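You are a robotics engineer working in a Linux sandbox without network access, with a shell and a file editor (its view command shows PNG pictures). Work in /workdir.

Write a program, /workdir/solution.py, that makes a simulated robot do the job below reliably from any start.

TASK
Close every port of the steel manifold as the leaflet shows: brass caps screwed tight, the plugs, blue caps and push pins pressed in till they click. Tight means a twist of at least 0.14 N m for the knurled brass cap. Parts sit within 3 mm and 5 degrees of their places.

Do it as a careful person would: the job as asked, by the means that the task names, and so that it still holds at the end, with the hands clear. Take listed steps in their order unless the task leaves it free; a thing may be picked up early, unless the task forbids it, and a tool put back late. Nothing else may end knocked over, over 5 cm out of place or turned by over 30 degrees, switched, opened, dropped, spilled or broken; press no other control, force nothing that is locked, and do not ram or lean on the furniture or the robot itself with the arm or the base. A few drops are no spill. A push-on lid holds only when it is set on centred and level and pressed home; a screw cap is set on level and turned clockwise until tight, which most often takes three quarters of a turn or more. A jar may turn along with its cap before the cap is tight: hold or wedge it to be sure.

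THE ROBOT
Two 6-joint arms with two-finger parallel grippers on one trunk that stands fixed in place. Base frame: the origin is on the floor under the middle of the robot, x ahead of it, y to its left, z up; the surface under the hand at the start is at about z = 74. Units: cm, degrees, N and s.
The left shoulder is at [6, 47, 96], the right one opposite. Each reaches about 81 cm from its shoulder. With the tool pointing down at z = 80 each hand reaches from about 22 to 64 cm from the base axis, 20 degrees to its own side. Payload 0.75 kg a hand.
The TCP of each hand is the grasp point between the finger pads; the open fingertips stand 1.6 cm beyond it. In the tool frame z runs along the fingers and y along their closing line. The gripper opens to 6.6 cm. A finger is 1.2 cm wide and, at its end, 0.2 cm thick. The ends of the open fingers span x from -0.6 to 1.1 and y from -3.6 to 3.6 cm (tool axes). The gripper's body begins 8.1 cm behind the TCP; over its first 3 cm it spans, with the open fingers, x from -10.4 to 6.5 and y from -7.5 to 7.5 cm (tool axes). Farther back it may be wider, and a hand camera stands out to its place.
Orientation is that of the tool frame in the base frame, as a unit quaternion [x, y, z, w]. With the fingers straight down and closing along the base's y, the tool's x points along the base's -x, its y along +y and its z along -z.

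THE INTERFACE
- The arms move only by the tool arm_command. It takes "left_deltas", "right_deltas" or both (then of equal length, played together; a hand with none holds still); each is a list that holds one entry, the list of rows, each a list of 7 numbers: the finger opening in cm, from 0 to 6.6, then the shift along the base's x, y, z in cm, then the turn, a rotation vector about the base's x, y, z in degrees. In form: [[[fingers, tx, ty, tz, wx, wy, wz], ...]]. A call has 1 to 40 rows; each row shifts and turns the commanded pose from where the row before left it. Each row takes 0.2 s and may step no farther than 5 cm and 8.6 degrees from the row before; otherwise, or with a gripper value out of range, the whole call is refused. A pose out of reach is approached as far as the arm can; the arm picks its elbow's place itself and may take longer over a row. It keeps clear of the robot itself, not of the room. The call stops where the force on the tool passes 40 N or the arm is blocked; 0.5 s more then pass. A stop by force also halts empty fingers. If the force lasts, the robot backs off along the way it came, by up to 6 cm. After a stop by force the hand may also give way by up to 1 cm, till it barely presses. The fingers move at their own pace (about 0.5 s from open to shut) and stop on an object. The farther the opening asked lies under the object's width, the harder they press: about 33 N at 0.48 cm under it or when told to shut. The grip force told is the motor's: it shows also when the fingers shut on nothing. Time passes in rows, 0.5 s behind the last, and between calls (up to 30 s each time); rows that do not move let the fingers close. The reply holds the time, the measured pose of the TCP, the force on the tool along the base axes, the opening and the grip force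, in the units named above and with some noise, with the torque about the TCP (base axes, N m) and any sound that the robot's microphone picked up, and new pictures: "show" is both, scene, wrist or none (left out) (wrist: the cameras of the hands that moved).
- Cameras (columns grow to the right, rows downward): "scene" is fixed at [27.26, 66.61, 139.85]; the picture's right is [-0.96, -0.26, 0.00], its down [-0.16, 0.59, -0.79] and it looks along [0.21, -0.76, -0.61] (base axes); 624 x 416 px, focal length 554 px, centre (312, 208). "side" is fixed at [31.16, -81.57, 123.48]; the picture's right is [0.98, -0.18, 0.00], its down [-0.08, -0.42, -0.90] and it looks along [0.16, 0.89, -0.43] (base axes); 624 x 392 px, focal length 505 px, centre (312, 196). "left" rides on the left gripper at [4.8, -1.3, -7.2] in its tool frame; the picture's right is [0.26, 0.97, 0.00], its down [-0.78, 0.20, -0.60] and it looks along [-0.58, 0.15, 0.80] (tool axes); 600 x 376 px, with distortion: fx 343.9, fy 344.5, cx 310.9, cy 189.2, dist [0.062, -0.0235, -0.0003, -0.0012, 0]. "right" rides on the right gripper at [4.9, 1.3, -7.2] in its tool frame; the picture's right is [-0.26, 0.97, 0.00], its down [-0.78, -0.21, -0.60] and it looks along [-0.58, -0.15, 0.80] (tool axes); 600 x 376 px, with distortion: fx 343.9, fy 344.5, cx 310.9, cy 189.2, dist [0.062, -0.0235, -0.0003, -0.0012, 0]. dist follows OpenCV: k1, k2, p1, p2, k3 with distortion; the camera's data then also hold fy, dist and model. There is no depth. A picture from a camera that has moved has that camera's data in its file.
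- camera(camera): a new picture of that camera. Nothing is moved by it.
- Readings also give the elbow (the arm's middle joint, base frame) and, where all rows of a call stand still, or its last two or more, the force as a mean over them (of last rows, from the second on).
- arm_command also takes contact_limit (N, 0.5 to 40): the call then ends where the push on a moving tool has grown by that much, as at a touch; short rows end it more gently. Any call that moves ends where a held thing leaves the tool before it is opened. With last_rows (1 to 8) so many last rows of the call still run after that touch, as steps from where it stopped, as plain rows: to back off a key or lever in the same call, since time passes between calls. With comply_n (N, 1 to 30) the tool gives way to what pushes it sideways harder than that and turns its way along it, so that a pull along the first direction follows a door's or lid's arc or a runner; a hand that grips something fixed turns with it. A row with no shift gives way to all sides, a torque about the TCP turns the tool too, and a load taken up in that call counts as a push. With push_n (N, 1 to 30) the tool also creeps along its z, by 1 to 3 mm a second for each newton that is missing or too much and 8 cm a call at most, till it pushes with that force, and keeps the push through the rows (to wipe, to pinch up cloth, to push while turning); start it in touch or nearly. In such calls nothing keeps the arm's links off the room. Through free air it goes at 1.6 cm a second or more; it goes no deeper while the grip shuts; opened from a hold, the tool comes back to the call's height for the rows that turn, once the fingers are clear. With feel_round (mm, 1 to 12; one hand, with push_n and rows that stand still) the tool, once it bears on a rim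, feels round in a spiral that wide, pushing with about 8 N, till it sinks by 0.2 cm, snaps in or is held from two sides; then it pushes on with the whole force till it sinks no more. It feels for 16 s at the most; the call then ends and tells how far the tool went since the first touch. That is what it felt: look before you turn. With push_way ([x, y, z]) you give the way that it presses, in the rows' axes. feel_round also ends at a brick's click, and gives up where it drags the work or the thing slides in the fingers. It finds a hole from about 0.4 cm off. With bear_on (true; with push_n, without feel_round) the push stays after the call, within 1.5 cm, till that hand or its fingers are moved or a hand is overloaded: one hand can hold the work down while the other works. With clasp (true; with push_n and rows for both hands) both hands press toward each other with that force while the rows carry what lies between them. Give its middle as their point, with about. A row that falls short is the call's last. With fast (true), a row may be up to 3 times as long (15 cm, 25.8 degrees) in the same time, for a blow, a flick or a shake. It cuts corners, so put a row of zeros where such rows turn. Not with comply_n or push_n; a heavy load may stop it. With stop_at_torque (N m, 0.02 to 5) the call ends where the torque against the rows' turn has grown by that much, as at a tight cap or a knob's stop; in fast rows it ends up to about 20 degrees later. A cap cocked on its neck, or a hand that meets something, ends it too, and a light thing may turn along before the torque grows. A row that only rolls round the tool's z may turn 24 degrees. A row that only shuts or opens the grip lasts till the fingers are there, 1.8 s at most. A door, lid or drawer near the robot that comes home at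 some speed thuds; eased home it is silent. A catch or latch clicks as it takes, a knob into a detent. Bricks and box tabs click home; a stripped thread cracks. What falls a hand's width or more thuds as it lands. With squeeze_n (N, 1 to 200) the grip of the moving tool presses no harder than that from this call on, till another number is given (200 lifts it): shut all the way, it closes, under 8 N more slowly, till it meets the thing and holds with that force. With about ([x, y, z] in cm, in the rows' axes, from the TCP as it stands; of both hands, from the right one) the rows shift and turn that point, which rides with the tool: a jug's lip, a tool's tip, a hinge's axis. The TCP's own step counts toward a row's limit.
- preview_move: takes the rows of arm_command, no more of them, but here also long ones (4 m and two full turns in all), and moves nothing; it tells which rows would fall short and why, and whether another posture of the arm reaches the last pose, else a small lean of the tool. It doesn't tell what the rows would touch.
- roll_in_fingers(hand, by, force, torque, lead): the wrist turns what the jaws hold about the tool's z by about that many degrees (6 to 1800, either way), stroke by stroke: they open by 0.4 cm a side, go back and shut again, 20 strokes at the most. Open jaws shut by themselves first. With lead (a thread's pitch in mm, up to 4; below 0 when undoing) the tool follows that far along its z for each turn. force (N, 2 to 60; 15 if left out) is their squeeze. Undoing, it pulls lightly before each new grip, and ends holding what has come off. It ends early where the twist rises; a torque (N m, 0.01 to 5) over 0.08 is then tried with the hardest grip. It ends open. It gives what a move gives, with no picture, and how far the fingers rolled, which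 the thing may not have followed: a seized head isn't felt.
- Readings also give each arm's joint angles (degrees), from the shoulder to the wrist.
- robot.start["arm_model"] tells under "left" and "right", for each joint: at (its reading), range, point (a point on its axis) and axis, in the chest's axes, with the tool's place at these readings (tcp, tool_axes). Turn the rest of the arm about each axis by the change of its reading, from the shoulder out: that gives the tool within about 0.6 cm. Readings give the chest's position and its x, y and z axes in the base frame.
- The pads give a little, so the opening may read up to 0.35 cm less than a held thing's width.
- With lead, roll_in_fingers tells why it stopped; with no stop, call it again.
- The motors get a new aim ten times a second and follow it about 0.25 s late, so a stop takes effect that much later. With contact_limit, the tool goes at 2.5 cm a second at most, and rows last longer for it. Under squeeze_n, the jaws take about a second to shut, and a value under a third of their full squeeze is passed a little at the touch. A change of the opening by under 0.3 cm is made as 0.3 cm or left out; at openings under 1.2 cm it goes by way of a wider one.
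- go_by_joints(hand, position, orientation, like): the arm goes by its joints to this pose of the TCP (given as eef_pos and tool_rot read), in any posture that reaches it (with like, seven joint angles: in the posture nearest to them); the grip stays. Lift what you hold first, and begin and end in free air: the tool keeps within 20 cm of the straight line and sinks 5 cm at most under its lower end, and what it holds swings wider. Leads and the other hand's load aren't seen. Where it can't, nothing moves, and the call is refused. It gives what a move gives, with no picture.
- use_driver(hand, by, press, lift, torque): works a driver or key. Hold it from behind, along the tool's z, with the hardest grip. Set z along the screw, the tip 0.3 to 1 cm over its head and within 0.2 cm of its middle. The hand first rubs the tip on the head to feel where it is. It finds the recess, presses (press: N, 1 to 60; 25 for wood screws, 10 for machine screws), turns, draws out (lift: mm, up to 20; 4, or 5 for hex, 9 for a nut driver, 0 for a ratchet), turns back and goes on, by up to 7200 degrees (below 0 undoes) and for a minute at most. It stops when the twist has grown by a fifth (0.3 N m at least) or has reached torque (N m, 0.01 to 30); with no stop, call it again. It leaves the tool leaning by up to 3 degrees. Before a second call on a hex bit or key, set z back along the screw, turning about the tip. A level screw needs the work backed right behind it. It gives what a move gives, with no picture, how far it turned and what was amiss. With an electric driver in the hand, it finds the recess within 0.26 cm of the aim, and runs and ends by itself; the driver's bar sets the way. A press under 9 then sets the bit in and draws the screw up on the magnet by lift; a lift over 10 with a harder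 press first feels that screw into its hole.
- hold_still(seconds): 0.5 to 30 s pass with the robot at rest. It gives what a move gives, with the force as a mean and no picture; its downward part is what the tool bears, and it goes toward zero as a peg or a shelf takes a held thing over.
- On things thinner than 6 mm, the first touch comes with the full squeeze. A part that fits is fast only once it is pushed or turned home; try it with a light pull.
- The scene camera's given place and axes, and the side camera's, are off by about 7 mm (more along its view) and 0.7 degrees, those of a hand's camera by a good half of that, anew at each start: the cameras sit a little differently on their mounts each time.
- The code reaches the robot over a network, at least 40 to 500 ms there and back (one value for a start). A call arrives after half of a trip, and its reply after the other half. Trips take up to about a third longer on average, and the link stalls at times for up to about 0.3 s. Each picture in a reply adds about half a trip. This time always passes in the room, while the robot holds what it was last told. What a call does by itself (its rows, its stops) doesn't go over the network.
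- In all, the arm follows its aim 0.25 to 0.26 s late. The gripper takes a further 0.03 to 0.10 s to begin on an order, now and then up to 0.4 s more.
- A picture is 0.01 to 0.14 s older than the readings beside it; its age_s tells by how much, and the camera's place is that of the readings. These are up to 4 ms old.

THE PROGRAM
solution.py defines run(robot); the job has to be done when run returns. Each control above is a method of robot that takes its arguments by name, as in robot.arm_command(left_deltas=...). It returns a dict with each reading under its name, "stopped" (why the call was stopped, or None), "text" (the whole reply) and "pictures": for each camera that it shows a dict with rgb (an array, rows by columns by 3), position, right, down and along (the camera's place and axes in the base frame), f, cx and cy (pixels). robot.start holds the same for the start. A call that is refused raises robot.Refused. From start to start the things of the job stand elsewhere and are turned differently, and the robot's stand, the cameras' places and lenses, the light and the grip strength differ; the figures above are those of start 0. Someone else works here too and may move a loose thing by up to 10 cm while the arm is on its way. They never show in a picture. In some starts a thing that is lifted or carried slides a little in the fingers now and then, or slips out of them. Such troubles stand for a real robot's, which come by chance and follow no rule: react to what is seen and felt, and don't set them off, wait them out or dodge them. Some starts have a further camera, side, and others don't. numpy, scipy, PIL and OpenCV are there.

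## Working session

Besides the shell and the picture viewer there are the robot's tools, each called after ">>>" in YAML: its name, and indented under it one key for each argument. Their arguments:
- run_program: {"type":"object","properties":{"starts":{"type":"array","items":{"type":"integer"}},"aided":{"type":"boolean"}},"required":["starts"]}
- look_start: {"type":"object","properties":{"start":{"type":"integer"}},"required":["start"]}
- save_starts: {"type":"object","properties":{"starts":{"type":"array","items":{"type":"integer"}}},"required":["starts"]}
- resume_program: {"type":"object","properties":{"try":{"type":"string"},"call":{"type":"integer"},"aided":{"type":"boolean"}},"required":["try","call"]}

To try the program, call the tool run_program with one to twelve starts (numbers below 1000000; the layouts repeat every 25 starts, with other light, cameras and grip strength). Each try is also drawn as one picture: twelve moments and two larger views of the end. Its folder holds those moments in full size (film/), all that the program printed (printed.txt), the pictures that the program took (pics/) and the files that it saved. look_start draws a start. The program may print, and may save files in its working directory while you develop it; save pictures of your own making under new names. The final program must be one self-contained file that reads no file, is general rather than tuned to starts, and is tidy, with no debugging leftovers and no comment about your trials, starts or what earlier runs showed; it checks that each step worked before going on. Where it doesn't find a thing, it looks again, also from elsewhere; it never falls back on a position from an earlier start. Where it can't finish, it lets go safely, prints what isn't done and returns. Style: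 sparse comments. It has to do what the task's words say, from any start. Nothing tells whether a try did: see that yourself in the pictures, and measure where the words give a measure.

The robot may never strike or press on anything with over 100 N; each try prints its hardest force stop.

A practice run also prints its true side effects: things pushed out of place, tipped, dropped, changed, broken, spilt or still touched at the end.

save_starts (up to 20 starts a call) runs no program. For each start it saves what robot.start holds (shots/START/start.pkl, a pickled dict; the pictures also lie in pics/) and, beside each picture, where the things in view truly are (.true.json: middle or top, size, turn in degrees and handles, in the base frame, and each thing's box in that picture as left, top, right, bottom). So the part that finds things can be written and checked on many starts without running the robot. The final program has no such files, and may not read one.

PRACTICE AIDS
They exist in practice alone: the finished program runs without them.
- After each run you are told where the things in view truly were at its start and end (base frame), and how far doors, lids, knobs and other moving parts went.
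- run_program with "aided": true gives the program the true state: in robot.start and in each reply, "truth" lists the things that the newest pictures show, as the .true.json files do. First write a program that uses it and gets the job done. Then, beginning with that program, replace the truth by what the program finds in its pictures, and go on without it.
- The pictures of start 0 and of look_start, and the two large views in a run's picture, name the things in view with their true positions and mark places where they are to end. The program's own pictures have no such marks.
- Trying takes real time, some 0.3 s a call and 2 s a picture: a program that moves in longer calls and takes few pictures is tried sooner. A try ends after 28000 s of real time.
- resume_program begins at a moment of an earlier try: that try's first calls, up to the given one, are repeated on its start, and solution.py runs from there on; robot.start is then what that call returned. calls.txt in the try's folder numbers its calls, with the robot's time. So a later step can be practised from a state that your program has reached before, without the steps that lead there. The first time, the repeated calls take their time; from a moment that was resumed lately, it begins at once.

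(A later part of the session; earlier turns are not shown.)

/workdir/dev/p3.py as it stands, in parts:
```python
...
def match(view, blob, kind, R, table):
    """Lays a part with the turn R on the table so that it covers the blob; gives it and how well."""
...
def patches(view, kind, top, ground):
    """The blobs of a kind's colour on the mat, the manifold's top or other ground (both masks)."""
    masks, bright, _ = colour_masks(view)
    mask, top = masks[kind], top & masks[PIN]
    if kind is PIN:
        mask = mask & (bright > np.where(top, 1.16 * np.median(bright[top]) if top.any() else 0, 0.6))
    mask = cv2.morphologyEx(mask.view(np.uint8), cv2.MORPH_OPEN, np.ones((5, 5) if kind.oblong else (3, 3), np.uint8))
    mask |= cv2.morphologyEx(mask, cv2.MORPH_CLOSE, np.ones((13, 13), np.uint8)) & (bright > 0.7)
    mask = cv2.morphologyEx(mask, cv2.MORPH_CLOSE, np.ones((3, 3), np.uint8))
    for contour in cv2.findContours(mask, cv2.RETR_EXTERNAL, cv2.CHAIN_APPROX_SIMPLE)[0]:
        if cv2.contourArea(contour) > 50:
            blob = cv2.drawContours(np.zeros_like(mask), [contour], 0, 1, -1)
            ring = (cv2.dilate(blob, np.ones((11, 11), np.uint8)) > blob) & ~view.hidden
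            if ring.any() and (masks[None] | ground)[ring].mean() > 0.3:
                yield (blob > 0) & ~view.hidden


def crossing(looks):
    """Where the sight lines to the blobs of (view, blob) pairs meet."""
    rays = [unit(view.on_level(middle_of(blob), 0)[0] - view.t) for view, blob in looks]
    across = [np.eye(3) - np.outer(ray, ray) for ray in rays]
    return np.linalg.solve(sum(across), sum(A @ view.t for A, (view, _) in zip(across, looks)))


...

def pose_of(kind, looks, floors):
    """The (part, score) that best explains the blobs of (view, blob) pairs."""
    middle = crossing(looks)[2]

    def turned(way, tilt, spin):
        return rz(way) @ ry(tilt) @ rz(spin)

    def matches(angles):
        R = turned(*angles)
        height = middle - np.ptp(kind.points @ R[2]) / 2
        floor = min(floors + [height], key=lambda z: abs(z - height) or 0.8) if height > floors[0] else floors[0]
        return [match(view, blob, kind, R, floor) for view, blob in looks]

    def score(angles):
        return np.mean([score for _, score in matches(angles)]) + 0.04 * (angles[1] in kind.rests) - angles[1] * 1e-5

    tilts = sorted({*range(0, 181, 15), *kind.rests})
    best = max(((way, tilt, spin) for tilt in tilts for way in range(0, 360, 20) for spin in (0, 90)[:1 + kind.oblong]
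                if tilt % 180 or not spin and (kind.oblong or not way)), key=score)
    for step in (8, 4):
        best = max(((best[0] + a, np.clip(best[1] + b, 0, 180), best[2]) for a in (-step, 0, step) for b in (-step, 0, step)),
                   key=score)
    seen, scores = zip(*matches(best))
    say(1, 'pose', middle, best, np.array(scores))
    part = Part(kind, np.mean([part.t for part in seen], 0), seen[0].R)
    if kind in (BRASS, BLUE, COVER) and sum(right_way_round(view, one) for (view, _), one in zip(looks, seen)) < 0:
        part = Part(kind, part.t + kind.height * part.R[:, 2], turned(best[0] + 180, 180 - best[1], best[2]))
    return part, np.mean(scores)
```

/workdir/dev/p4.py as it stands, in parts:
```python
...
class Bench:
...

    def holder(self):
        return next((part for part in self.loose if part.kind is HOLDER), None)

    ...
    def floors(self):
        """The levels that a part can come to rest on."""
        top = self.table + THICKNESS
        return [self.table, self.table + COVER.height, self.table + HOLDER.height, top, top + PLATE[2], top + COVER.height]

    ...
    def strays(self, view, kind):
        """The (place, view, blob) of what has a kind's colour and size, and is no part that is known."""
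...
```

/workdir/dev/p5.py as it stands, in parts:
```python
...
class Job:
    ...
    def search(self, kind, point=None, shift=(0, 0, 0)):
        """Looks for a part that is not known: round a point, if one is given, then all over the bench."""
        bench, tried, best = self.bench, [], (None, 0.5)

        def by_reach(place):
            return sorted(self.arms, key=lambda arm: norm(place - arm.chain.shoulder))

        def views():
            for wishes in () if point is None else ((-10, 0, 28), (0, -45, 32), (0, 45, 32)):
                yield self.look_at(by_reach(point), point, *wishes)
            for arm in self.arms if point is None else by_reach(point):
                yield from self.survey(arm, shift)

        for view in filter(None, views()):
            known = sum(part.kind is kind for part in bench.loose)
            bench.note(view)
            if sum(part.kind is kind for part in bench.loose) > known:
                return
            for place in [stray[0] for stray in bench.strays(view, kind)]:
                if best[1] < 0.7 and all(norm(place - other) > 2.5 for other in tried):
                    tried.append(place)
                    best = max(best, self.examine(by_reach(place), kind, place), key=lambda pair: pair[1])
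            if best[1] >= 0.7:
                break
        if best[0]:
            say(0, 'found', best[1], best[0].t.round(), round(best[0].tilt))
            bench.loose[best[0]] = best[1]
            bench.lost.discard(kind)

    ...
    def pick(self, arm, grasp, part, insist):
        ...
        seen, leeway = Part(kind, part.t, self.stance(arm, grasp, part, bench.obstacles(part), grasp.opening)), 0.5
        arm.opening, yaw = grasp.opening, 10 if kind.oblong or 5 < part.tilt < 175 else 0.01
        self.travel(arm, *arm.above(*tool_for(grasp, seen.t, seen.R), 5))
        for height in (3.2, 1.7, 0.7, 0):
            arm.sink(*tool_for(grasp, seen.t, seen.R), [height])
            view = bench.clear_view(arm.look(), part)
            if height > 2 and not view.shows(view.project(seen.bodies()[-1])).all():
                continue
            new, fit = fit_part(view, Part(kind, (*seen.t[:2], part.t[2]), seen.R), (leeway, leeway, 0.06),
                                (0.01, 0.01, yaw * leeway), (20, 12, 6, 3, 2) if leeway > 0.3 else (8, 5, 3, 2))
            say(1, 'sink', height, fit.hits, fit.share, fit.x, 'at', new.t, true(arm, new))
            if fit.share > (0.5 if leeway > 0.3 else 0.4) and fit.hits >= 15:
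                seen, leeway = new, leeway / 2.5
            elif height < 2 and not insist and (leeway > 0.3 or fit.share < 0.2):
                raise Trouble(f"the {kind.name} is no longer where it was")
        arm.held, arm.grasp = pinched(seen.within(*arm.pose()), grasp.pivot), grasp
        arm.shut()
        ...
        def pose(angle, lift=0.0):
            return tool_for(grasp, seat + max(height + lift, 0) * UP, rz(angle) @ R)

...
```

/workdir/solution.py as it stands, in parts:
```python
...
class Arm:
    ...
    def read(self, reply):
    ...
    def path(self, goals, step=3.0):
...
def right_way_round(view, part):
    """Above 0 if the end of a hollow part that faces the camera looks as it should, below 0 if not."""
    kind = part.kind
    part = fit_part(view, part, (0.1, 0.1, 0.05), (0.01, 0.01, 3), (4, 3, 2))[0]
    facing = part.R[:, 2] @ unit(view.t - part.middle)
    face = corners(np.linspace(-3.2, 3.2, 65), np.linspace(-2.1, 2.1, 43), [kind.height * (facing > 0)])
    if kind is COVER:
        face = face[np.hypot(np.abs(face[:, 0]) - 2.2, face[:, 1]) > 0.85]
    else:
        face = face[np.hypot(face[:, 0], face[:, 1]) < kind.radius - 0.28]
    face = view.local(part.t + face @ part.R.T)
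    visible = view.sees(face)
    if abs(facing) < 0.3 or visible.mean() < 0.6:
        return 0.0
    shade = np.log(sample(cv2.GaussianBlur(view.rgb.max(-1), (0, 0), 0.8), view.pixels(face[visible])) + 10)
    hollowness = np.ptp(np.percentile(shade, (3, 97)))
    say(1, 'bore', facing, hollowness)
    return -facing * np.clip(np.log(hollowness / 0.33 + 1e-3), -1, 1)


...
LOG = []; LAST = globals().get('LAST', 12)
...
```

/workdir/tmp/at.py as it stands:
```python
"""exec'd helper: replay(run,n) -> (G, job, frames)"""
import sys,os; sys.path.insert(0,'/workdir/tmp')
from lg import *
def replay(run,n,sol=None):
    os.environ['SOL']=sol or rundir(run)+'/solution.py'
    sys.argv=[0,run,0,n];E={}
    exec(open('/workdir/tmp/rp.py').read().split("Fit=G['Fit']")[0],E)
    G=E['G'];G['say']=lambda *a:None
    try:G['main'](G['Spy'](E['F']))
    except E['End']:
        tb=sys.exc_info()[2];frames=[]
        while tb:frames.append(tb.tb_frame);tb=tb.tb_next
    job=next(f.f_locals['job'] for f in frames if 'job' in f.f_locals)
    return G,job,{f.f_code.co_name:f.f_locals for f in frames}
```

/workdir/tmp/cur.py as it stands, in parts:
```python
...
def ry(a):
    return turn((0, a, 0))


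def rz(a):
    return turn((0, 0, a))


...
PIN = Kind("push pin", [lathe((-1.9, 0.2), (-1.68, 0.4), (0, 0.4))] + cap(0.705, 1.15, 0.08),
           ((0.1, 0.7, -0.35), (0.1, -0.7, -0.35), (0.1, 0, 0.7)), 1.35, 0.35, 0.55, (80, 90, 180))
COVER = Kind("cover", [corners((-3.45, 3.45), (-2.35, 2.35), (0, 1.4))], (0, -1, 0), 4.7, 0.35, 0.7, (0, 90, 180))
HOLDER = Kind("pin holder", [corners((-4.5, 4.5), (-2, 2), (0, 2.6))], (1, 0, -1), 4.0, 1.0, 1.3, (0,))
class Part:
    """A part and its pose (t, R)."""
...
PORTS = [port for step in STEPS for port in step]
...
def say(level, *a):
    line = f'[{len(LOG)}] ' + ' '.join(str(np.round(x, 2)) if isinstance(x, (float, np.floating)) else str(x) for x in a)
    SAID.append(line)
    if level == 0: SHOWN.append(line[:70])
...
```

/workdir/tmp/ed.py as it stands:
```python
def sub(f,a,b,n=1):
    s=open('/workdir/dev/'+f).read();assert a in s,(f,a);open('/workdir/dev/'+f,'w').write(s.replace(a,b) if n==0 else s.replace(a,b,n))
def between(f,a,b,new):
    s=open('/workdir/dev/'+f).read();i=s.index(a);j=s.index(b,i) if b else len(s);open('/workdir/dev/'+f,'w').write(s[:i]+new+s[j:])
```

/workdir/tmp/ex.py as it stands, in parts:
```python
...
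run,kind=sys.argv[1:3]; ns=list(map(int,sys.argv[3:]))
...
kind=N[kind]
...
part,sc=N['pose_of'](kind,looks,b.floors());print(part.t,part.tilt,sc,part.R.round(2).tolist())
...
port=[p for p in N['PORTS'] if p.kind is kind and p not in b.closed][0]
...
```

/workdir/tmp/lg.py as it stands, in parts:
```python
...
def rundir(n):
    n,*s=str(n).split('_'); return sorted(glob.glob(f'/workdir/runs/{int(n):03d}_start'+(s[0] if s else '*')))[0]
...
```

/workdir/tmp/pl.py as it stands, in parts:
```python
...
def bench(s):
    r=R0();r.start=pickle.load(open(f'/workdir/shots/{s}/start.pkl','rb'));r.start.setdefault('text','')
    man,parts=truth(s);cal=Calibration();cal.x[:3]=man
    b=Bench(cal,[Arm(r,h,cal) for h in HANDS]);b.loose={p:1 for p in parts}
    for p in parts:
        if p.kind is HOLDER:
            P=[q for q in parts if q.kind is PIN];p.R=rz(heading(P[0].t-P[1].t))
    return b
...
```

>>> run_program:
  starts: [207,208,210,211]
  aided: true

```text
start 207: the program ran to its end; ended at 564 s after 250 calls; force stops 0; side effects: none; picture: runs/030_start207/film.png
truly, at the start (base frame, cm): valve face cover middle [58.7, 26.8, 74.7], turned -88.0 degrees; large port plug middle [65.2, -15.1, 75.3], turned -113.0 degrees; large port plug middle [62.7, -21.3, 75.3], turned -104.0 degrees; small port plug middle [43.0, -7.4, 75.3], turned -84.0 degrees; small port plug middle [54.6, -23.3, 75.3], turned -93.0 degrees; small port plug middle [48.6, -21.2, 75.3], turned -118.0 degrees; thread cap middle [44.7, -16.5, 74.8], turned -109.0 degrees; thread cap middle [46.0, -27.5, 74.8], turned -99.0 degrees; knurled brass cap middle [46.1, 20.2, 74.9], turned -87.0 degrees; knurled brass cap middle [50.6, 30.2, 74.9], turned -107.0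 degrees; push pin middle [68.1, 25.5, 76.2], turned -93.0 degrees; push pin middle [67.9, 21.1, 76.2], turned -93.0 degrees; steel manifold middle [55.7, 1.0, 77.3], turned -90.0 degrees
truly, at the end (base frame, cm): valve face cover middle [49.0, 26.3, 74.7], turned -41.0 degrees; large port plug middle [65.2, -15.1, 75.3], turned -113.0 degrees; large port plug middle [62.7, -21.3, 75.3], turned -104.0 degrees; small port plug middle [43.0, -7.4, 75.3], turned -84.0 degrees; small port plug middle [54.6, -23.3, 75.3], turned -93.0 degrees; small port plug middle [48.6, -21.2, 75.3], turned -118.0 degrees; thread cap middle [44.7, -16.5, 74.8], turned -109.0 degrees; thread cap middle [46.0, -27.5, 74.8], turned -99.0 degrees; knurled brass cap middle [46.1, 20.2, 74.9], turned -87.0 degrees; knurled brass cap middle [50.6, 30.2, 74.9], turned -107.0 degrees; push pin middle [68.1, 25.5, 76.2], turned -93.0 degrees; push pin middle [67.9, 21.1, 76.2], turned -93.0 degrees; steel manifold middle [55.7, 1.0, 77.3], turned -90.0 degrees; push pin holder middle [68.0, 23.3, 75.3], turned -93.0 degrees
[250] found 0.96 [49. 26. 74.] 0
[250] no plan cover [(array([48.68,  5.82, 76.12]), 64), (array([48.82
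FAILED no cover could be brought to its place
calls 250 cpu 34

start 208: the program ran to its end; ended at 243 s after 133 calls; force stops 0; side effects: none; picture: runs/030_start208/film.png
truly, at the start (base frame, cm): valve face cover middle [50.3, 26.2, 74.7], turned -122.0 degrees; large port plug middle [65.7, -12.2, 75.3], turned -80.0 degrees; large port plug middle [64.7, -29.9, 75.3], turned -110.0 degrees; small port plug middle [54.9, -15.5, 75.3], turned -127.0 degrees; small port plug middle [46.6, -19.8, 75.3], turned -55.0 degrees; small port plug middle [57.2, -27.1, 75.3], turned -91.0 degrees; thread cap middle [45.9, -12.0, 74.8], turned -125.0 degrees; thread cap middle [38.4, -19.9, 74.8], turned -55.0 degrees; knurled brass cap middle [36.9, 7.0, 74.9], turned -68.0 degrees; knurled brass cap middle [60.7, 30.8, 74.9], turned -124.0 degrees; push pin middle [70.9, 24.7, 76.2], turned -108.0 degrees; push pin middle [69.6, 20.5, 76.2], turned -108.0 degrees; steel manifold middle [55.7, 1.0, 77.3], turned -90.0 degrees; push pin holder middle [70.3, 22.6, 75.3], turned -108.0 degrees
truly, at the end (base frame, cm): valve face cover middle [68.0, -0.3, 74.7], turned -93.0 degrees; large port plug middle [65.7, -12.2, 75.3], turned -80.0 degrees; large port plug middle [64.7, -29.9, 75.3], turned -110.0 degrees; small port plug middle [54.9, -15.5, 75.3], turned -127.0 degrees; small port plug middle [46.6, -19.8, 75.3], turned -55.0 degrees; small port plug middle [57.2, -27.1, 75.3], turned -91.0 degrees; thread cap middle [45.9, -12.0, 74.8], turned -125.0 degrees; thread cap middle [38.4, -19.9, 74.8], turned -55.0 degrees; knurled brass cap middle [36.9, 7.0, 74.9], turned -68.0 degrees; knurled brass cap middle [60.7,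 30.8, 74.9], turned -124.0 degrees; push pin middle [70.9, 24.7, 76.2], turned -108.0 degrees; push pin middle [69.6, 20.5, 76.2], turned -108.0 degrees; steel manifold middle [55.7, 1.0, 77.3], turned -90.0 degrees; leaflet middle [80.1, -6.4, 87.3], turned -93.0 degrees; push pin holder middle [70.3, 22.6, 75.3], turned -108.0 degrees; penetrating oil can middle [87.7, -35.0, 82.1], turned -80.0 degrees
[133] found 0.84 [67. -1. 76.] 161
[133] no plan cover [(array([67.42, -0.73, 76.1 ]), 161)]
FAILED no cover could be brought to its place
calls 133 cpu 22

start 210: the program ran to its end; ended at 237 s after 139 calls; force stops 0; side effects: none; picture: runs/030_start210/film.png
truly, at the start (base frame, cm): valve face cover middle [52.9, 11.8, 74.7], turned -54.0 degrees; large port plug middle [68.8, -27.3, 75.3], turned -66.0 degrees; large port plug middle [61.6, -27.8, 75.3], turned -75.0 degrees; small port plug middle [69.2, -16.6, 75.3], turned -123.0 degrees; small port plug middle [64.0, -37.8, 75.3], turned -91.0 degrees; small port plug middle [55.2, -42.3, 75.3], turned -58.0 degrees; thread cap middle [37.7, -24.6, 74.8], turned -61.0 degrees; thread cap middle [47.2, -31.2, 74.8], turned -60.0 degrees; knurled brass cap middle [38.5, -1.5, 74.9], turned -114.0 degrees; knurled brass cap middle [55.3, 21.1, 74.9], turned -112.0 degrees; push pin middle [65.1, 19.1, 76.2], turned -72.0 degrees; push pin middle [66.5, 15.0, 76.2], turned -72.0 degrees; steel manifold middle [55.7, -9.0, 77.3], turned -90.0 degrees; push pin holder middle [65.8, 17.1, 75.3], turned -72.0 degrees
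truly, at the end (base frame, cm): valve face cover middle [22.6, 1.5, 74.7], turned -101.0 degrees; large port plug middle [68.8, -27.3, 75.3], turned -66.0 degrees; large port plug middle [61.6, -27.8, 75.3], turned -75.0 degrees; small port plug middle [69.2, -16.6, 75.3], turned -123.0 degrees; small port plug middle [64.0, -37.8, 75.3], turned -91.0 degrees; small port plug middle [55.2, -42.3, 75.3], turned -58.0 degrees; thread cap middle [37.7, -24.6, 74.8], turned -61.0 degrees; thread cap middle [47.2, -31.2, 74.8], turned -60.0 degrees; knurled brass cap middle [38.5, -1.5, 74.9], turned -114.0 degrees; knurled brass cap middle [55.3, 21.1, 74.9], turned -112.0 degrees; push pin middle [65.1, 19.1, 76.2], turned -72.0 degrees; push pin middle [66.5, 15.0, 76.2], turned -72.0 degrees; steel manifold middle [55.7, -9.0, 77.3], turned -90.0 degrees; push pin holder middle [65.8, 17.1, 75.3], turned -72.0 degrees
[139] found 0.97 [22.  1. 75.] 180
[139] no plan cover [(array([22.46,  1.12, 75.28]), 180)]
FAILED no cover could be brought to its place
calls 139 cpu 21

start 211: the program ran to its end; ended at 1859 s after 933 calls; force stops 0; side effects: none; picture: runs/030_start211/film.png
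truly, at the start (base frame, cm): valve face cover middle [50.6, 20.2, 74.7], turned -114.0 degrees; large port plug middle [66.3, -5.8, 75.3], turned -98.0 degrees; large port plug middle [73.7, -23.7, 75.3], turned -76.0 degrees; small port plug middle [45.9, -8.3, 75.3], turned -83.0 degrees; small port plug middle [59.8, -21.5, 75.3], turned -72.0 degrees; small port plug middle [49.8, -20.4, 75.3], turned -112.0 degrees; thread cap middle [35.9, -13.4, 74.8], turned -126.0 degrees; thread cap middle [62.0, -29.8, 74.8], turned -107.0 degrees; knurled brass cap middle [46.2, 11.4, 74.9], turned -93.0 degrees; knurled brass cap middle [48.2, 28.4, 74.9], turned -88.0 degrees; push pin middle [65.2, 28.1, 76.2], turned -106.0 degrees; push pin middle [64.0, 23.9, 76.2], turned -106.0 degrees; steel manifold middle [55.7, 1.0, 77.3], turned -90.0 degrees; push pin holder middle [64.6, 26.0, 75.3], turned -106.0 degrees
truly, at the end (base frame, cm): valve face cover middle [33.1, 4.3, 74.7], turned 120.0 degrees; large port plug middle [66.3, -5.8, 75.3], turned -98.0 degrees; large port plug middle [73.7, -23.7, 75.3], turned -76.0 degrees; small port plug middle [45.9, -8.3, 75.3], turned -83.0 degrees; small port plug middle [59.8, -21.5, 75.3], turned -72.0 degrees; small port plug middle [49.8, -20.4, 75.3], turned -112.0 degrees; thread cap middle [35.9, -13.4, 74.8], turned -126.0 degrees; thread cap middle [62.0, -29.8, 74.8], turned -107.0 degrees; knurled brass cap middle [46.2, 11.4, 74.9], turned -93.0 degrees; knurled brass cap middle [48.2, 28.4, 74.9], turned -88.0 degrees; push pin middle [65.2, 28.1, 76.2], turned -106.0 degrees; push pin middle [64.0, 23.9, 76.2], turned -106.0 degrees; steel manifold middle [55.7, 1.0, 77.3], turned -90.0 degrees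; push pin holder middle [64.6, 26.0, 75.3], turned -106.0 degrees
[898] found 0.97 [33.  4. 75.] 180
[933] found 0.96 [33.  4. 75.] 180
FAILED no cover could be brought to its place
calls 933 cpu 251
```

```bash
cd /workdir; tmp/sd 30_207 50 250 "TROUBLE|found|PLAN|no plan|examined" | cut -c1-170 | head -24; echo; tmp/sd 30_211 50 330 "TROUBLE|found|PLAN|no plan|held" | cut -c1-170 | head -30
```

```text
[50] PLAN cover 11.56 left 40.51 0.12 [58.32 26.23 73.96] None
[72] TROUBLE drop at [59. 26. 84.]
[83] examined cover 3 0.96 [48.81 26.27 74.01] 0.0 0.0 TRUE-me [0.01 -0.01 0.] z[74.0, 75.4] yaw -41.0 tilt 0
[83] found 0.96 [49. 26. 74.] 0
[83] no plan cover [(array([48.81, 26.27, 74.01]), 0)]
[121] examined cover 2 0.24 [50.16 4.03 75.41] 0.0 0.0 TRUE-me [-1.34 22.24 -1.4] z[74.0, 75.4] yaw -41.0 tilt 0
[147] no plan cover [(array([48.95, 26.21, 74.01]), 0)]
[190] examined cover 2 0.61 [48.91 -6.76 75.74] 30.0 56.0 TRUE-me [-0.28 32.74 -1.63] z[74.0, 75.4] yaw -41.0 tilt 0
[192] found 0.61 [49. -7. 76.] 30
[192] no plan cover [(array([48.93, 26.26, 74.01]), 0), (array([48.91, -6.76, 75.74]), 30)]
[233] examined cover 3 0.55 [48.68 5.82 76.12] 64.0 0.0 TRUE-me [-0.49 20.44 -1.72] z[74.0, 75.4] yaw -41.0 tilt 0
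[237] found 0.55 [49. 6. 76.] 64
[237] PLAN cover 42.03 left 10.62 0.12 [49.02 26.2 74.01] (array([35. , 12. , 74.01]), 0.0)
[239] TROUBLE the left arm has no room for the cover
[250] examined cover 3 0.96 [48.82 26.29 74.01] 0.0 0.0 TRUE-me [-0. -0.03 0.] z[74.0, 75.4] yaw -41.0 tilt 0
[250] found 0.96 [49. 26. 74.] 0
[250] no plan cover [(array([48.68, 5.82, 76.12]), 64), (array([48.82, 26.29, 74.01]), 0)]

[50] PLAN cover 11.17 left 40.51 0.12 [50.45 19.95 74.02] None
[66] held 1 104 0.72 [-0.01 0.01 -0.01 0.06 0.34 0.55] at [50.35 19.75 77.06] TRUE-me [0.05 0.04 -0.02] z[77.1, 78.5] yaw -115.0 tilt 0
[70] TROUBLE drop at [52. 23. 84.]
[81] found 0.94 [51. 20. 74.] 0
[81] PLAN cover 12.13 left 40.51 0.12 [50.9 19.68 73.94] None
[96] held 1 104 0.73 [-0. 0. -0.03 0.01 0.2 0.4] at [50.77 19.58 76.86] TRUE-me [0.03 0.12 -0.02] z[76.9, 78.3] yaw -115.0 tilt 0
[101] TROUBLE drop at [52. 21. 84.]
[112] found 0.81 [52. 17. 74.] 0
[112] PLAN cover 11.66 left 40.51 0.12 [51.68 17.13 73.94] None
[127] held 1 95 0.66 [-0.02 0.02 0. -0.08 0.48 0.27] at [51.35 17.43 77.13] TRUE-me [0.04 0.07 0.01] z[77.1, 78.6] yaw -113.0 tilt 1
[132] TROUBLE drop at [53. 20. 84.]
[143] found 0.88 [46. 15. 77.] 180
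[143] PLAN cover 2.52 left 140.0 0.0 [46.09 15.09 76.74] (array([33.54, 6.45, 77.39]), 90.0)
[151] TROUBLE the cover is no longer where it was
[162] found 0.88 [46. 15. 77.] 180
[162] PLAN cover 2.47 left 140.0 0.0 [46.04 15.02 76.74] (array([33.54, 6.45, 77.39]), 90.0)
[170] TROUBLE the cover is no longer where it was
[181] found 0.88 [46. 15. 77.] 180
[181] PLAN cover 2.5 left 140.0 0.0 [46.05 15.04 76.74] (array([33.54, 6.45, 77.39]), 90.0)
[195] TROUBLE the fingers missed the cover
[207] found 0.96 [43. 18. 75.] 180
[207] PLAN cover 5.15 left 155.0 0.0 [42.94 17.83 75.34] (array([33.35, 6.6 , 77.56]), 98.0)
[222] held 1 74 0.74 [0.04 -0.08 -0. 0.07 -0.01 0.02] at [42.92 17.94 77.74] TRUE-me [0.07 0.07 0.5] z[76.9, 78.3] yaw 30.0 tilt 180
[228] held 1 72 0.71 [-0.1 -0. 0.06 0.2 0.37 0.02] at [34. 6.57 80.13] TRUE-me [0.42 0.56 -0.01] z[76.5, 83.8] yaw -152.0 tilt 96
[230] held 1 77 0.76 [0.01 -0. -0. 0.02 0.1 0.] at [33.57 6.72 78.54] TRUE-me [0.35 0.52 -0.] z[75.0, 82.1] yaw -126.0 tilt 97
[232] held 1 70 0.69 [-0. -0. 0.01 0.01 -0.12 -0.03] at [33.4 6.71 78.02] TRUE-me [0.42 0.52 0.01] z[74.5, 81.6] yaw -123.0 tilt 97
[263] found 0.78 [30. 7. 79.] 90
[263] PLAN cover 3.52 left 60.0 0.0 [30.48 7.22 78.79] (array([33.07, 4.06, 74.42]), 8.000000000000027)
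[270] TROUBLE the cover is no longer where it was
[285] found 0.79 [30. 7. 79.] 90
```

```bash
cd /workdir; tmp/sd 30_211 207 420 | grep -v bore | cut -c1-170 | head -50; python3 tmp/lg.py 30_211 4 0.6 210-247 && echo ok
```

```text
[207] pose 74.26 (28, np.int64(0), 0) [0.97 0.95 0.96]
[207] examined cover 3 0.96 [42.94 17.83 75.34] 180.0 -152.0 TRUE-me [-0.04 0.08 -0.] z[74.0, 75.4] yaw 29.0 tilt 180
[207] found 0.96 [43. 18. 75.] 180
[207] PLAN cover 5.15 left 155.0 0.0 [42.94 17.83 75.34] (array([33.35, 6.6 , 77.56]), 98.0)
[214] sink 1.7 107 0.88 [-0.25 0.21 -0.62 -0. -0. 1.21] at [42.69 18.04 74.72] TRUE-me [0.21 -0.13 0.62] z[74.0, 75.4] yaw 29.0 tilt 180
[216] sink 0.7 88 0.75 [0.03 0.01 -0.54 0. -0. 0.12] at [42.72 18.05 74.81] TRUE-me [0.18 -0.14 0.54] z[74.0, 75.4] yaw 29.0 tilt 180
[218] sink 0 89 0.76 [-0. 0.05 -0.52 -0. -0. -0.08] at [42.71 18.09 74.83] TRUE-me [0.18 -0.18 0.52] z[74.0, 75.4] yaw 29.0 tilt 180
[220] gripped 4.62 off [-0.08 -0. 0.21] [-0.01 0.01 -0.15]
[222] held 1 74 0.74 [0.04 -0.08 -0. 0.07 -0.01 0.02] at [42.92 17.94 77.74] TRUE-me [0.07 0.07 0.5] z[76.9, 78.3] yaw 30.0 tilt 180
[228] held 1 72 0.71 [-0.1 -0. 0.06 0.2 0.37 0.02] at [34. 6.57 80.13] TRUE-me [0.42 0.56 -0.01] z[76.5, 83.8] yaw -152.0 tilt 96
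[230] held 1 77 0.76 [0.01 -0. -0. 0.02 0.1 0.] at [33.57 6.72 78.54] TRUE-me [0.35 0.52 -0.] z[75.0, 82.1] yaw -126.0 tilt 97
[232] held 1 70 0.69 [-0. -0. 0.01 0.01 -0.12 -0.03] at [33.4 6.71 78.02] TRUE-me [0.42 0.52 0.01] z[74.5, 81.6] yaw -123.0 tilt 97
[263] pose 78.48 (48, np.int64(90), 0) [0.81 0.74 0.78]
[263] examined cover 3 0.78 [30.48 7.22 78.79] 90.0 48.0 TRUE-me [0.92 -0.11 -1.35] z[74.0, 80.9] yaw -135.0 tilt 90
[263] found 0.78 [30. 7. 79.] 90
[263] PLAN cover 3.52 left 60.0 0.0 [30.48 7.22 78.79] (array([33.07, 4.06, 74.42]), 8.000000000000027)
[268] sink 3.2 68 0.46 [0.73 0.25 -0.03 0. -0. -3.56] at [31.18 7.5 78.77] TRUE-me [0.19 -0.36 -1.32] z[74.0, 80.9] yaw -135.0 tilt 90
[270] sink 1.7 60 0.4 [0.77 0.28 -0.07 0. -0. -3.61] at [31.22 7.54 78.73] TRUE-me [0.16 -0.39 -1.28] z[74.0, 80.9] yaw -135.0 tilt 90
[270] TROUBLE the cover is no longer where it was
[270] recover left [31.9 8.77 81.71] 6.3
[285] pose 78.38 (52, np.int64(90), 0) [0.79 0.76 0.81]
[285] examined cover 3 0.79 [30.49 7.14 78.79] 90.0 52.0 TRUE-me [0.95 -0.06 -1.35] z[74.0, 80.9] yaw -135.0 tilt 90
[285] found 0.79 [30. 7. 79.] 90
[285] PLAN cover 4.54 left 65.0 0.0 [30.49 7.14 78.79] (array([33.07, 4.06, 74.42]), 8.000000000000027)
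[290] sink 3.2 65 0.44 [0.76 0.26 -0.01 0. 0. -7.56] at [31.18 7.46 78.79] TRUE-me [0.19 -0.32 -1.34] z[74.0, 80.9] yaw -135.0 tilt 90
[292] sink 1.7 67 0.45 [0.69 0.24 -0.07 0. -0. -7.52] at [31.11 7.44 78.72] TRUE-me [0.26 -0.3 -1.28] z[74.0, 80.9] yaw -135.0 tilt 90
[292] TROUBLE the cover is no longer where it was
[292] recover left [31.66 8.58 81.83] 6.3
[307] pose 78.32 (52, np.int64(90), 0) [0.79 0.77 0.81]
[307] examined cover 3 0.79 [30.52 7.14 78.79] 90.0 52.0 TRUE-me [0.92 -0.06 -1.35] z[74.0, 80.9] yaw -135.0 tilt 90
[307] found 0.79 [31. 7. 79.] 90
[307] PLAN cover 4.77 left 65.0 0.0 [30.52 7.14 78.79] (array([35.05, -1.92, 74.42]), 7.999999999999981)
[312] sink 3.2 61 0.41 [0.7 0.27 -0. 0. -0. -7.55] at [31.15 7.47 78.79] TRUE-me [0.23 -0.33 -1.35] z[74.0, 80.9] yaw -135.0 tilt 90
[314] sink 1.7 68 0.45 [0.69 0.21 -0.2 -0. -0. -7.41] at [31.15 7.42 78.6] TRUE-me [0.23 -0.27 -1.15] z[74.0, 80.9] yaw -135.0 tilt 90
[316] sink 0.7 70 0.47 [0.92 -0.09 -1.03 -0. -0. -7.43] at [31.38 7.11 77.77] TRUE-me [-0.1 0.03 -0.32] z[74.0, 80.9] yaw -136.0 tilt 90
[318] sink 0 75 0.5 [0.88 -0.08 -1.14 -0. -0. -7.47] at [31.33 7.12 77.66] TRUE-me [-0.06 0.02 -0.21] z[74.0, 80.9] yaw -136.0 tilt 90
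[320] gripped 4.68 off [0.09 -0. -0.01] [0.1 0.16 -0.25]
[322] held 2.5 54 0.36 [-1.2 -0. 0.48 -1.39 -9.59 2.45] at [31.15 7.72 81.09] TRUE-me [-0.23 -0.41 -0.46] z[77.3, 84.3] yaw -145.0 tilt 91
[328] held 2.5 50 0.35 [-1.93 0.04 0.19 -0.43 -22.9 2.8] at [34.87 -3.11 78.7] TRUE-me [-0.05 -0.18 -1.32] z[76.9, 79.3] yaw 60.0 tilt 172
[330] held 2.5 61 0.41 [-0.28 0.07 1.04 -1.64 8.69 2.43] at [34.83 -2.69 75.09] TRUE-me [-0.23 -0.24 0.48] z[75.2, 77.5] yaw 60.0 tilt 173
[332] held 2.5 55 0.37 [0.48 0.07 1.19 -1.93 23.21 2.37] at [35.03 -2.39 73.88] TRUE-me [-0.36 -0.49 1.27] z[74.5, 77.0] yaw 60.0 tilt 173
[346] pose 74.54 (60, np.int64(0), 0) [0.96 0.96 0.94]
[346] examined cover 3 0.95 [34.27 -2.9 75.34] 180.0 -120.0 TRUE-me [-0.02 -0.17 -0.] z[74.0, 75.4] yaw 59.0 tilt 180
[346] found 0.95 [34. -3. 75.] 180
[346] PLAN cover 2.27 right 180.0 0.0 [34.27 -2.9 75.34] (array([35. , -0. , 75.34]), 180.0)
[349] sink 3.2 86 0.57 [-0.02 -0.03 -0.04 -0. 0. -0.92] at [34.25 -2.93 75.3] TRUE-me [0. -0.14 0.04] z[74.0, 75.4] yaw 59.0 tilt 180
[351] sink 1.7 105 0.7 [-0.03 -0. -0.01 -0. 0. 0.1] at [34.22 -2.94 75.33] TRUE-me [0.03 -0.14 0.01] z[74.0, 75.4] yaw 59.0 tilt 180
[353] sink 0.7 108 0.72 [0.02 -0.02 -0.03 -0. 0. -0.05] at [34.24 -2.95 75.31] TRUE-me [0.01 -0.12 0.03] z[74.0, 75.4] yaw 59.0 tilt 180
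[355] sink 0 101 0.67 [-0.01 0. -0.04 -0. 0. 0.07] at [34.23 -2.95 75.31] TRUE-me [0.02 -0.12 0.04] z[74.0, 75.4] yaw 59.0 tilt 180
[357] gripped 4.64 off [-0.02 0. 0.05] [0.04 0.03 -0.05]
ok
```

View /workdir/tmp/a.png

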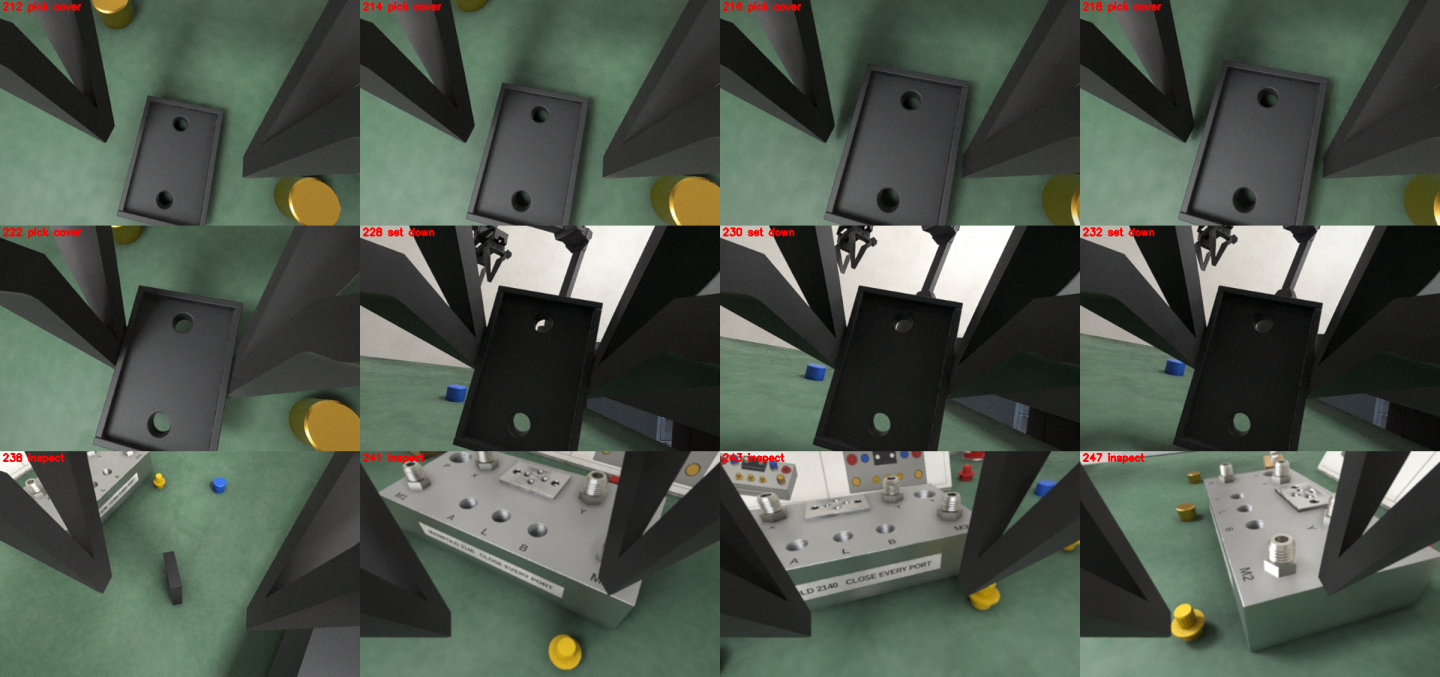

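```bash
cd /workdir/tmp; python3 - <<'E'
from ed import *
between('p3.py','def pose_of(kind','    part = Part(kind, np.mean([part.t for part in seen]', '''def pose_of(kind, looks, floors):
    """The (part, score) that best explains the blobs of (view, blob) pairs."""
    middle = crossing(looks)[2]

    def turned(way, tilt, spin):
        return rz(way) @ ry(tilt) @ rz(spin)

    def matches(way, tilt, spin, floor=None):
        R = turned(way, tilt, spin)
        floor = floor or max(middle - np.ptp(kind.points @ R[2]) / 2, floors[0])
        return zip(*[match(view, blob, kind, R, floor) for view, blob in looks])

    def score(pose):
        parts, scores = matches(*pose)
        restful = (pose[1] in kind.rests) + (pose[3] is not None) / 2
        return np.mean(scores) - 0.1 * np.std([part.t for part in parts], 0).sum() + 0.04 * restful - pose[1] * 1e-5

    best = max(((way, tilt, spin, None) for tilt in {*range(0, 181, 15), *kind.rests} for way in range(0, 360, 20)
                for spin in (0, 90)[:1 + kind.oblong] if tilt % 180 or not spin and (kind.oblong or not way)), key=score)
    for step in (12, 8, 4):
        best = max(((*best[:3], floor) for floor in [None] + floors), key=score)
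        tilts = [np.clip(best[1] + b, 0, 180) for b in (-step, 0, step)] + list(kind.rests)
        best = max(((best[0] + a, tilt, *best[2:]) for a in (-step, 0, step) for tilt in tilts), key=score)
    seen, scores = matches(*best)
    say(1, 'pose', middle, best, np.array(scores))
''')
sub('p4.py','''        if kind is PIN:
            view.hidden = view.hidden | block & ~top''','''        if kind in (PIN, COVER):
            view.hidden = view.hidden | block & ~top''')
sub('p4.py','''    def holder(self):''','''    def lacks(self, kind):
        """Whether fewer parts of a kind are known than there have to be."""
        wanted = sum(port.kind is kind and port not in self.closed for port in PORTS) + (kind is HOLDER)
        return sum(part.kind is kind for part in self.loose) < wanted

    def holder(self):''')
sub('p5.py',"for place in [stray[0] for stray in bench.strays(view, kind)]:","for place in [stray[0] for stray in bench.strays(view, kind) if bench.lacks(kind)]:")
sub('p5.py',"(leeway, leeway, 0.06),","(leeway, leeway, 0.06 if part.tilt < 5 else 0.005),")
E
cd ..; tmp/sd 30_211 247 263 | head -3;  python3 tmp/ex.py 30_211 COVER 259 261 263 && echo ok
```

```text
[263] pose 78.48 (48, np.int64(90), 0) [0.81 0.74 0.78]
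[263] bore -0.55 0.58
[263] examined cover 3 0.78 [30.48 7.22 78.79] 90.0 48.0 TRUE-me [0.92 -0.11 -1.35] z[74.0, 80.9] yaw -135.0 tilt 90
259 [(array([34.98,  8.51, 74.64]), np.int64(11604))]
261 [(array([31.79,  4.2 , 74.64]), np.int64(8392))]
263 [(array([34.68,  6.9 , 74.64]), np.int64(9349))]
pose 78.54289485404887 (224, np.int64(90), 0, np.float64(73.94376294814526)) [0.95 0.86 0.95]
bore 0.537823646848901 0.32798539161682116
bore -0.41497102812221537 1.0631182193756104
[32.4   8.06 77.39] 90.0 0.9168498979401866 [[-0.0, 0.69, -0.72], [-0.0, -0.72, -0.69], [-1.0, 0.0, 0.0]]
plan 0.8 left Clasp 4.7 [[0.09, 0.0, -1.0], [0.0, 1.0, 0.0], [1.0, 0.0, 0.09]] (array([32.65,  4.61, 77.39]), 90.0, [[0.0, 0.9, 0.5], [-0.0, 0.5, -0.9], [-1.0, 0.0, 0.0]])
plan 0.81 left Clasp 4.7 [[-0.0, 0.0, -1.0], [0.0, 1.0, 0.0], [1.0, 0.0, -0.0]] (array([32.65,  4.61, 77.39]), 90.0, [[0.0, 0.9, 0.5], [-0.0, 0.5, -0.9], [-1.0, 0.0, 0.0]])
4.14882493019104
ok
```

View /workdir/tmp/a.png

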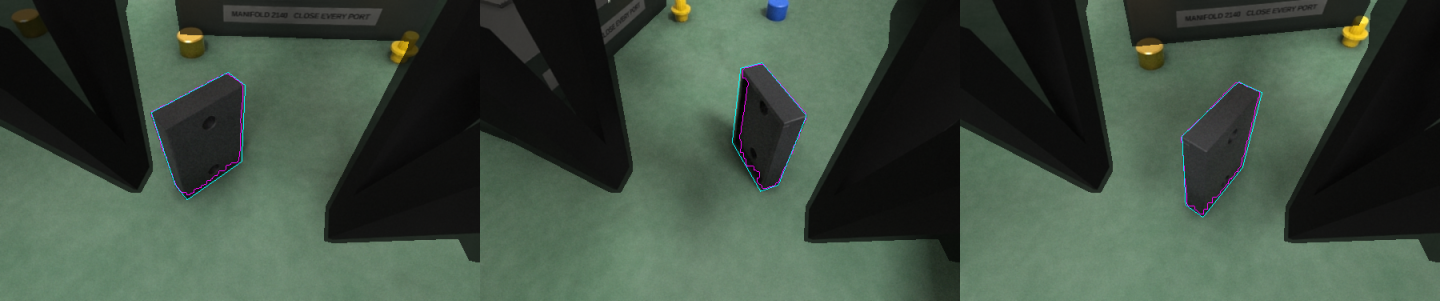

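```bash
cd /workdir; cat > tmp/bo.py <<'E'
import sys; sys.path.insert(0,'/workdir/tmp')
from at import *
import re
run=sys.argv[1]
src=open(rundir(run)+'/solution.py').read()
src=src.replace("    say(1, 'bore', facing, hollowness)\n","""    A=np.c_[face[visible][:,:2],np.ones(visible.sum())];res=shade-A@np.linalg.lstsq(A,shade,rcond=None)[0]
    print(len(LOG),kind.name[:3],'%.2f %.2f %.2f'%(facing,hollowness,np.ptp(np.percentile(res,(3,97)))),end=' | ')
""")
open(f'/workdir/tmp/cur{run}.py','w').write(src)
try: replay(run,int(sys.argv[2]),f'/workdir/tmp/cur{run}.py')
except Exception as e: print(type(e))
print()
E
(python3 tmp/bo.py 30_211 560 > tmp/o1.txt 2>&1 & (python3 tmp/bo.py 30_208 130; python3 tmp/bo.py 30_210 110; python3 tmp/bo.py 28_206 900) > tmp/o2.txt 2>&1; wait); cat tmp/o1.txt tmp/o2.txt; rm tmp/cur*_*.py
```

```text
81 cov 0.89 0.13 0.07 | 81 cov 0.63 0.08 0.07 | 81 cov 0.61 0.13 0.07 | 112 cov 0.88 0.17 0.11 | 112 cov 0.59 0.56 0.48 | 112 cov 0.60 0.18 0.07 | 143 cov 0.90 0.53 0.47 | 143 cov 0.58 0.91 0.92 | 143 cov 0.59 1.25 1.18 | 162 cov 0.89 0.54 0.43 | 162 cov 0.60 0.90 0.90 | 162 cov 0.59 1.07 1.08 | 181 cov 0.88 0.54 0.45 | 181 cov 0.61 0.87 0.87 | 181 cov 0.58 1.19 1.16 | 207 cov 0.88 0.55 0.46 | 207 cov 0.63 0.62 0.58 | 207 cov 0.60 0.59 0.55 | 263 cov -0.55 0.58 0.39 | 285 cov -0.42 1.00 0.96 | 307 cov -0.42 0.96 0.95 | 346 cov 0.89 0.57 0.53 | 346 cov 0.79 0.48 0.45 | 346 cov 0.62 0.95 0.88 | 395 cov 0.88 0.62 0.56 | 395 cov 0.80 0.49 0.43 | 395 cov 0.62 1.00 0.91 | 430 cov 0.88 0.64 0.57 | 430 cov 0.80 0.48 0.41 | 430 cov 0.61 0.98 0.90 | 478 cov 0.88 0.56 0.46 | 478 cov 0.62 0.98 0.87 | 478 cov 0.73 0.60 0.54 | 513 cov 0.88 0.57 0.45 | 513 cov 0.63 0.83 0.75 | 513 cov 0.62 0.54 0.51 | 548 cov 0.88 0.59 0.48 | 548 cov 0.63 0.83 0.76 | 548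 cov 0.61 0.52 0.51 | 
85 cov 0.69 0.43 0.26 | 85 cov 0.66 0.24 0.13 | 85 cov 0.70 0.57 0.31 | 109 cov 0.32 1.47 1.46 | 117 cov 0.31 1.39 1.35 | 

69 bra 0.89 0.03 0.01 | 69 bra 0.63 0.04 0.03 | 69 bra 0.85 0.01 0.01 | 100 bra 0.89 0.03 0.01 | 100 bra 0.64 0.05 0.03 | 100 bra 0.62 0.04 0.03 | 131 bra 0.78 0.17 0.10 | 165 bra -0.31 0.37 0.21 | 165 bra -0.78 0.17 0.07 | 201 bra 0.88 0.02 0.01 | 201 bra 0.63 0.04 0.03 | 201 bra 0.75 0.02 0.01 | 236 bra -0.70 0.27 0.11 | 400 bra -0.68 0.27 0.12 | 416 bra -0.69 0.27 0.11 | 469 bra -0.77 0.15 0.07 | 505 bra 0.88 0.02 0.01 | 505 bra 0.64 0.04 0.03 | 505 bra 0.74 0.02 0.02 | 538 bra 0.84 0.01 0.01 | 538 bra 0.63 0.03 0.03 | 538 bra 0.62 0.05 0.04 | 570 bra 0.88 0.02 0.01 | 570 bra 0.63 0.03 0.03 | 570 bra 0.63 0.09 0.03 | 748 cov 0.57 0.08 0.03 | 748 cov 0.62 0.11 0.07 | 809 cov 0.80 0.08 0.03 | 809 cov 0.63 0.06 0.03 | 809 cov 0.63 0.09 0.05 | 899 cov 0.89 0.12 0.04 | 899 cov 0.64 0.05 0.02 | 899 cov 0.69 0.07 0.05 | 
```

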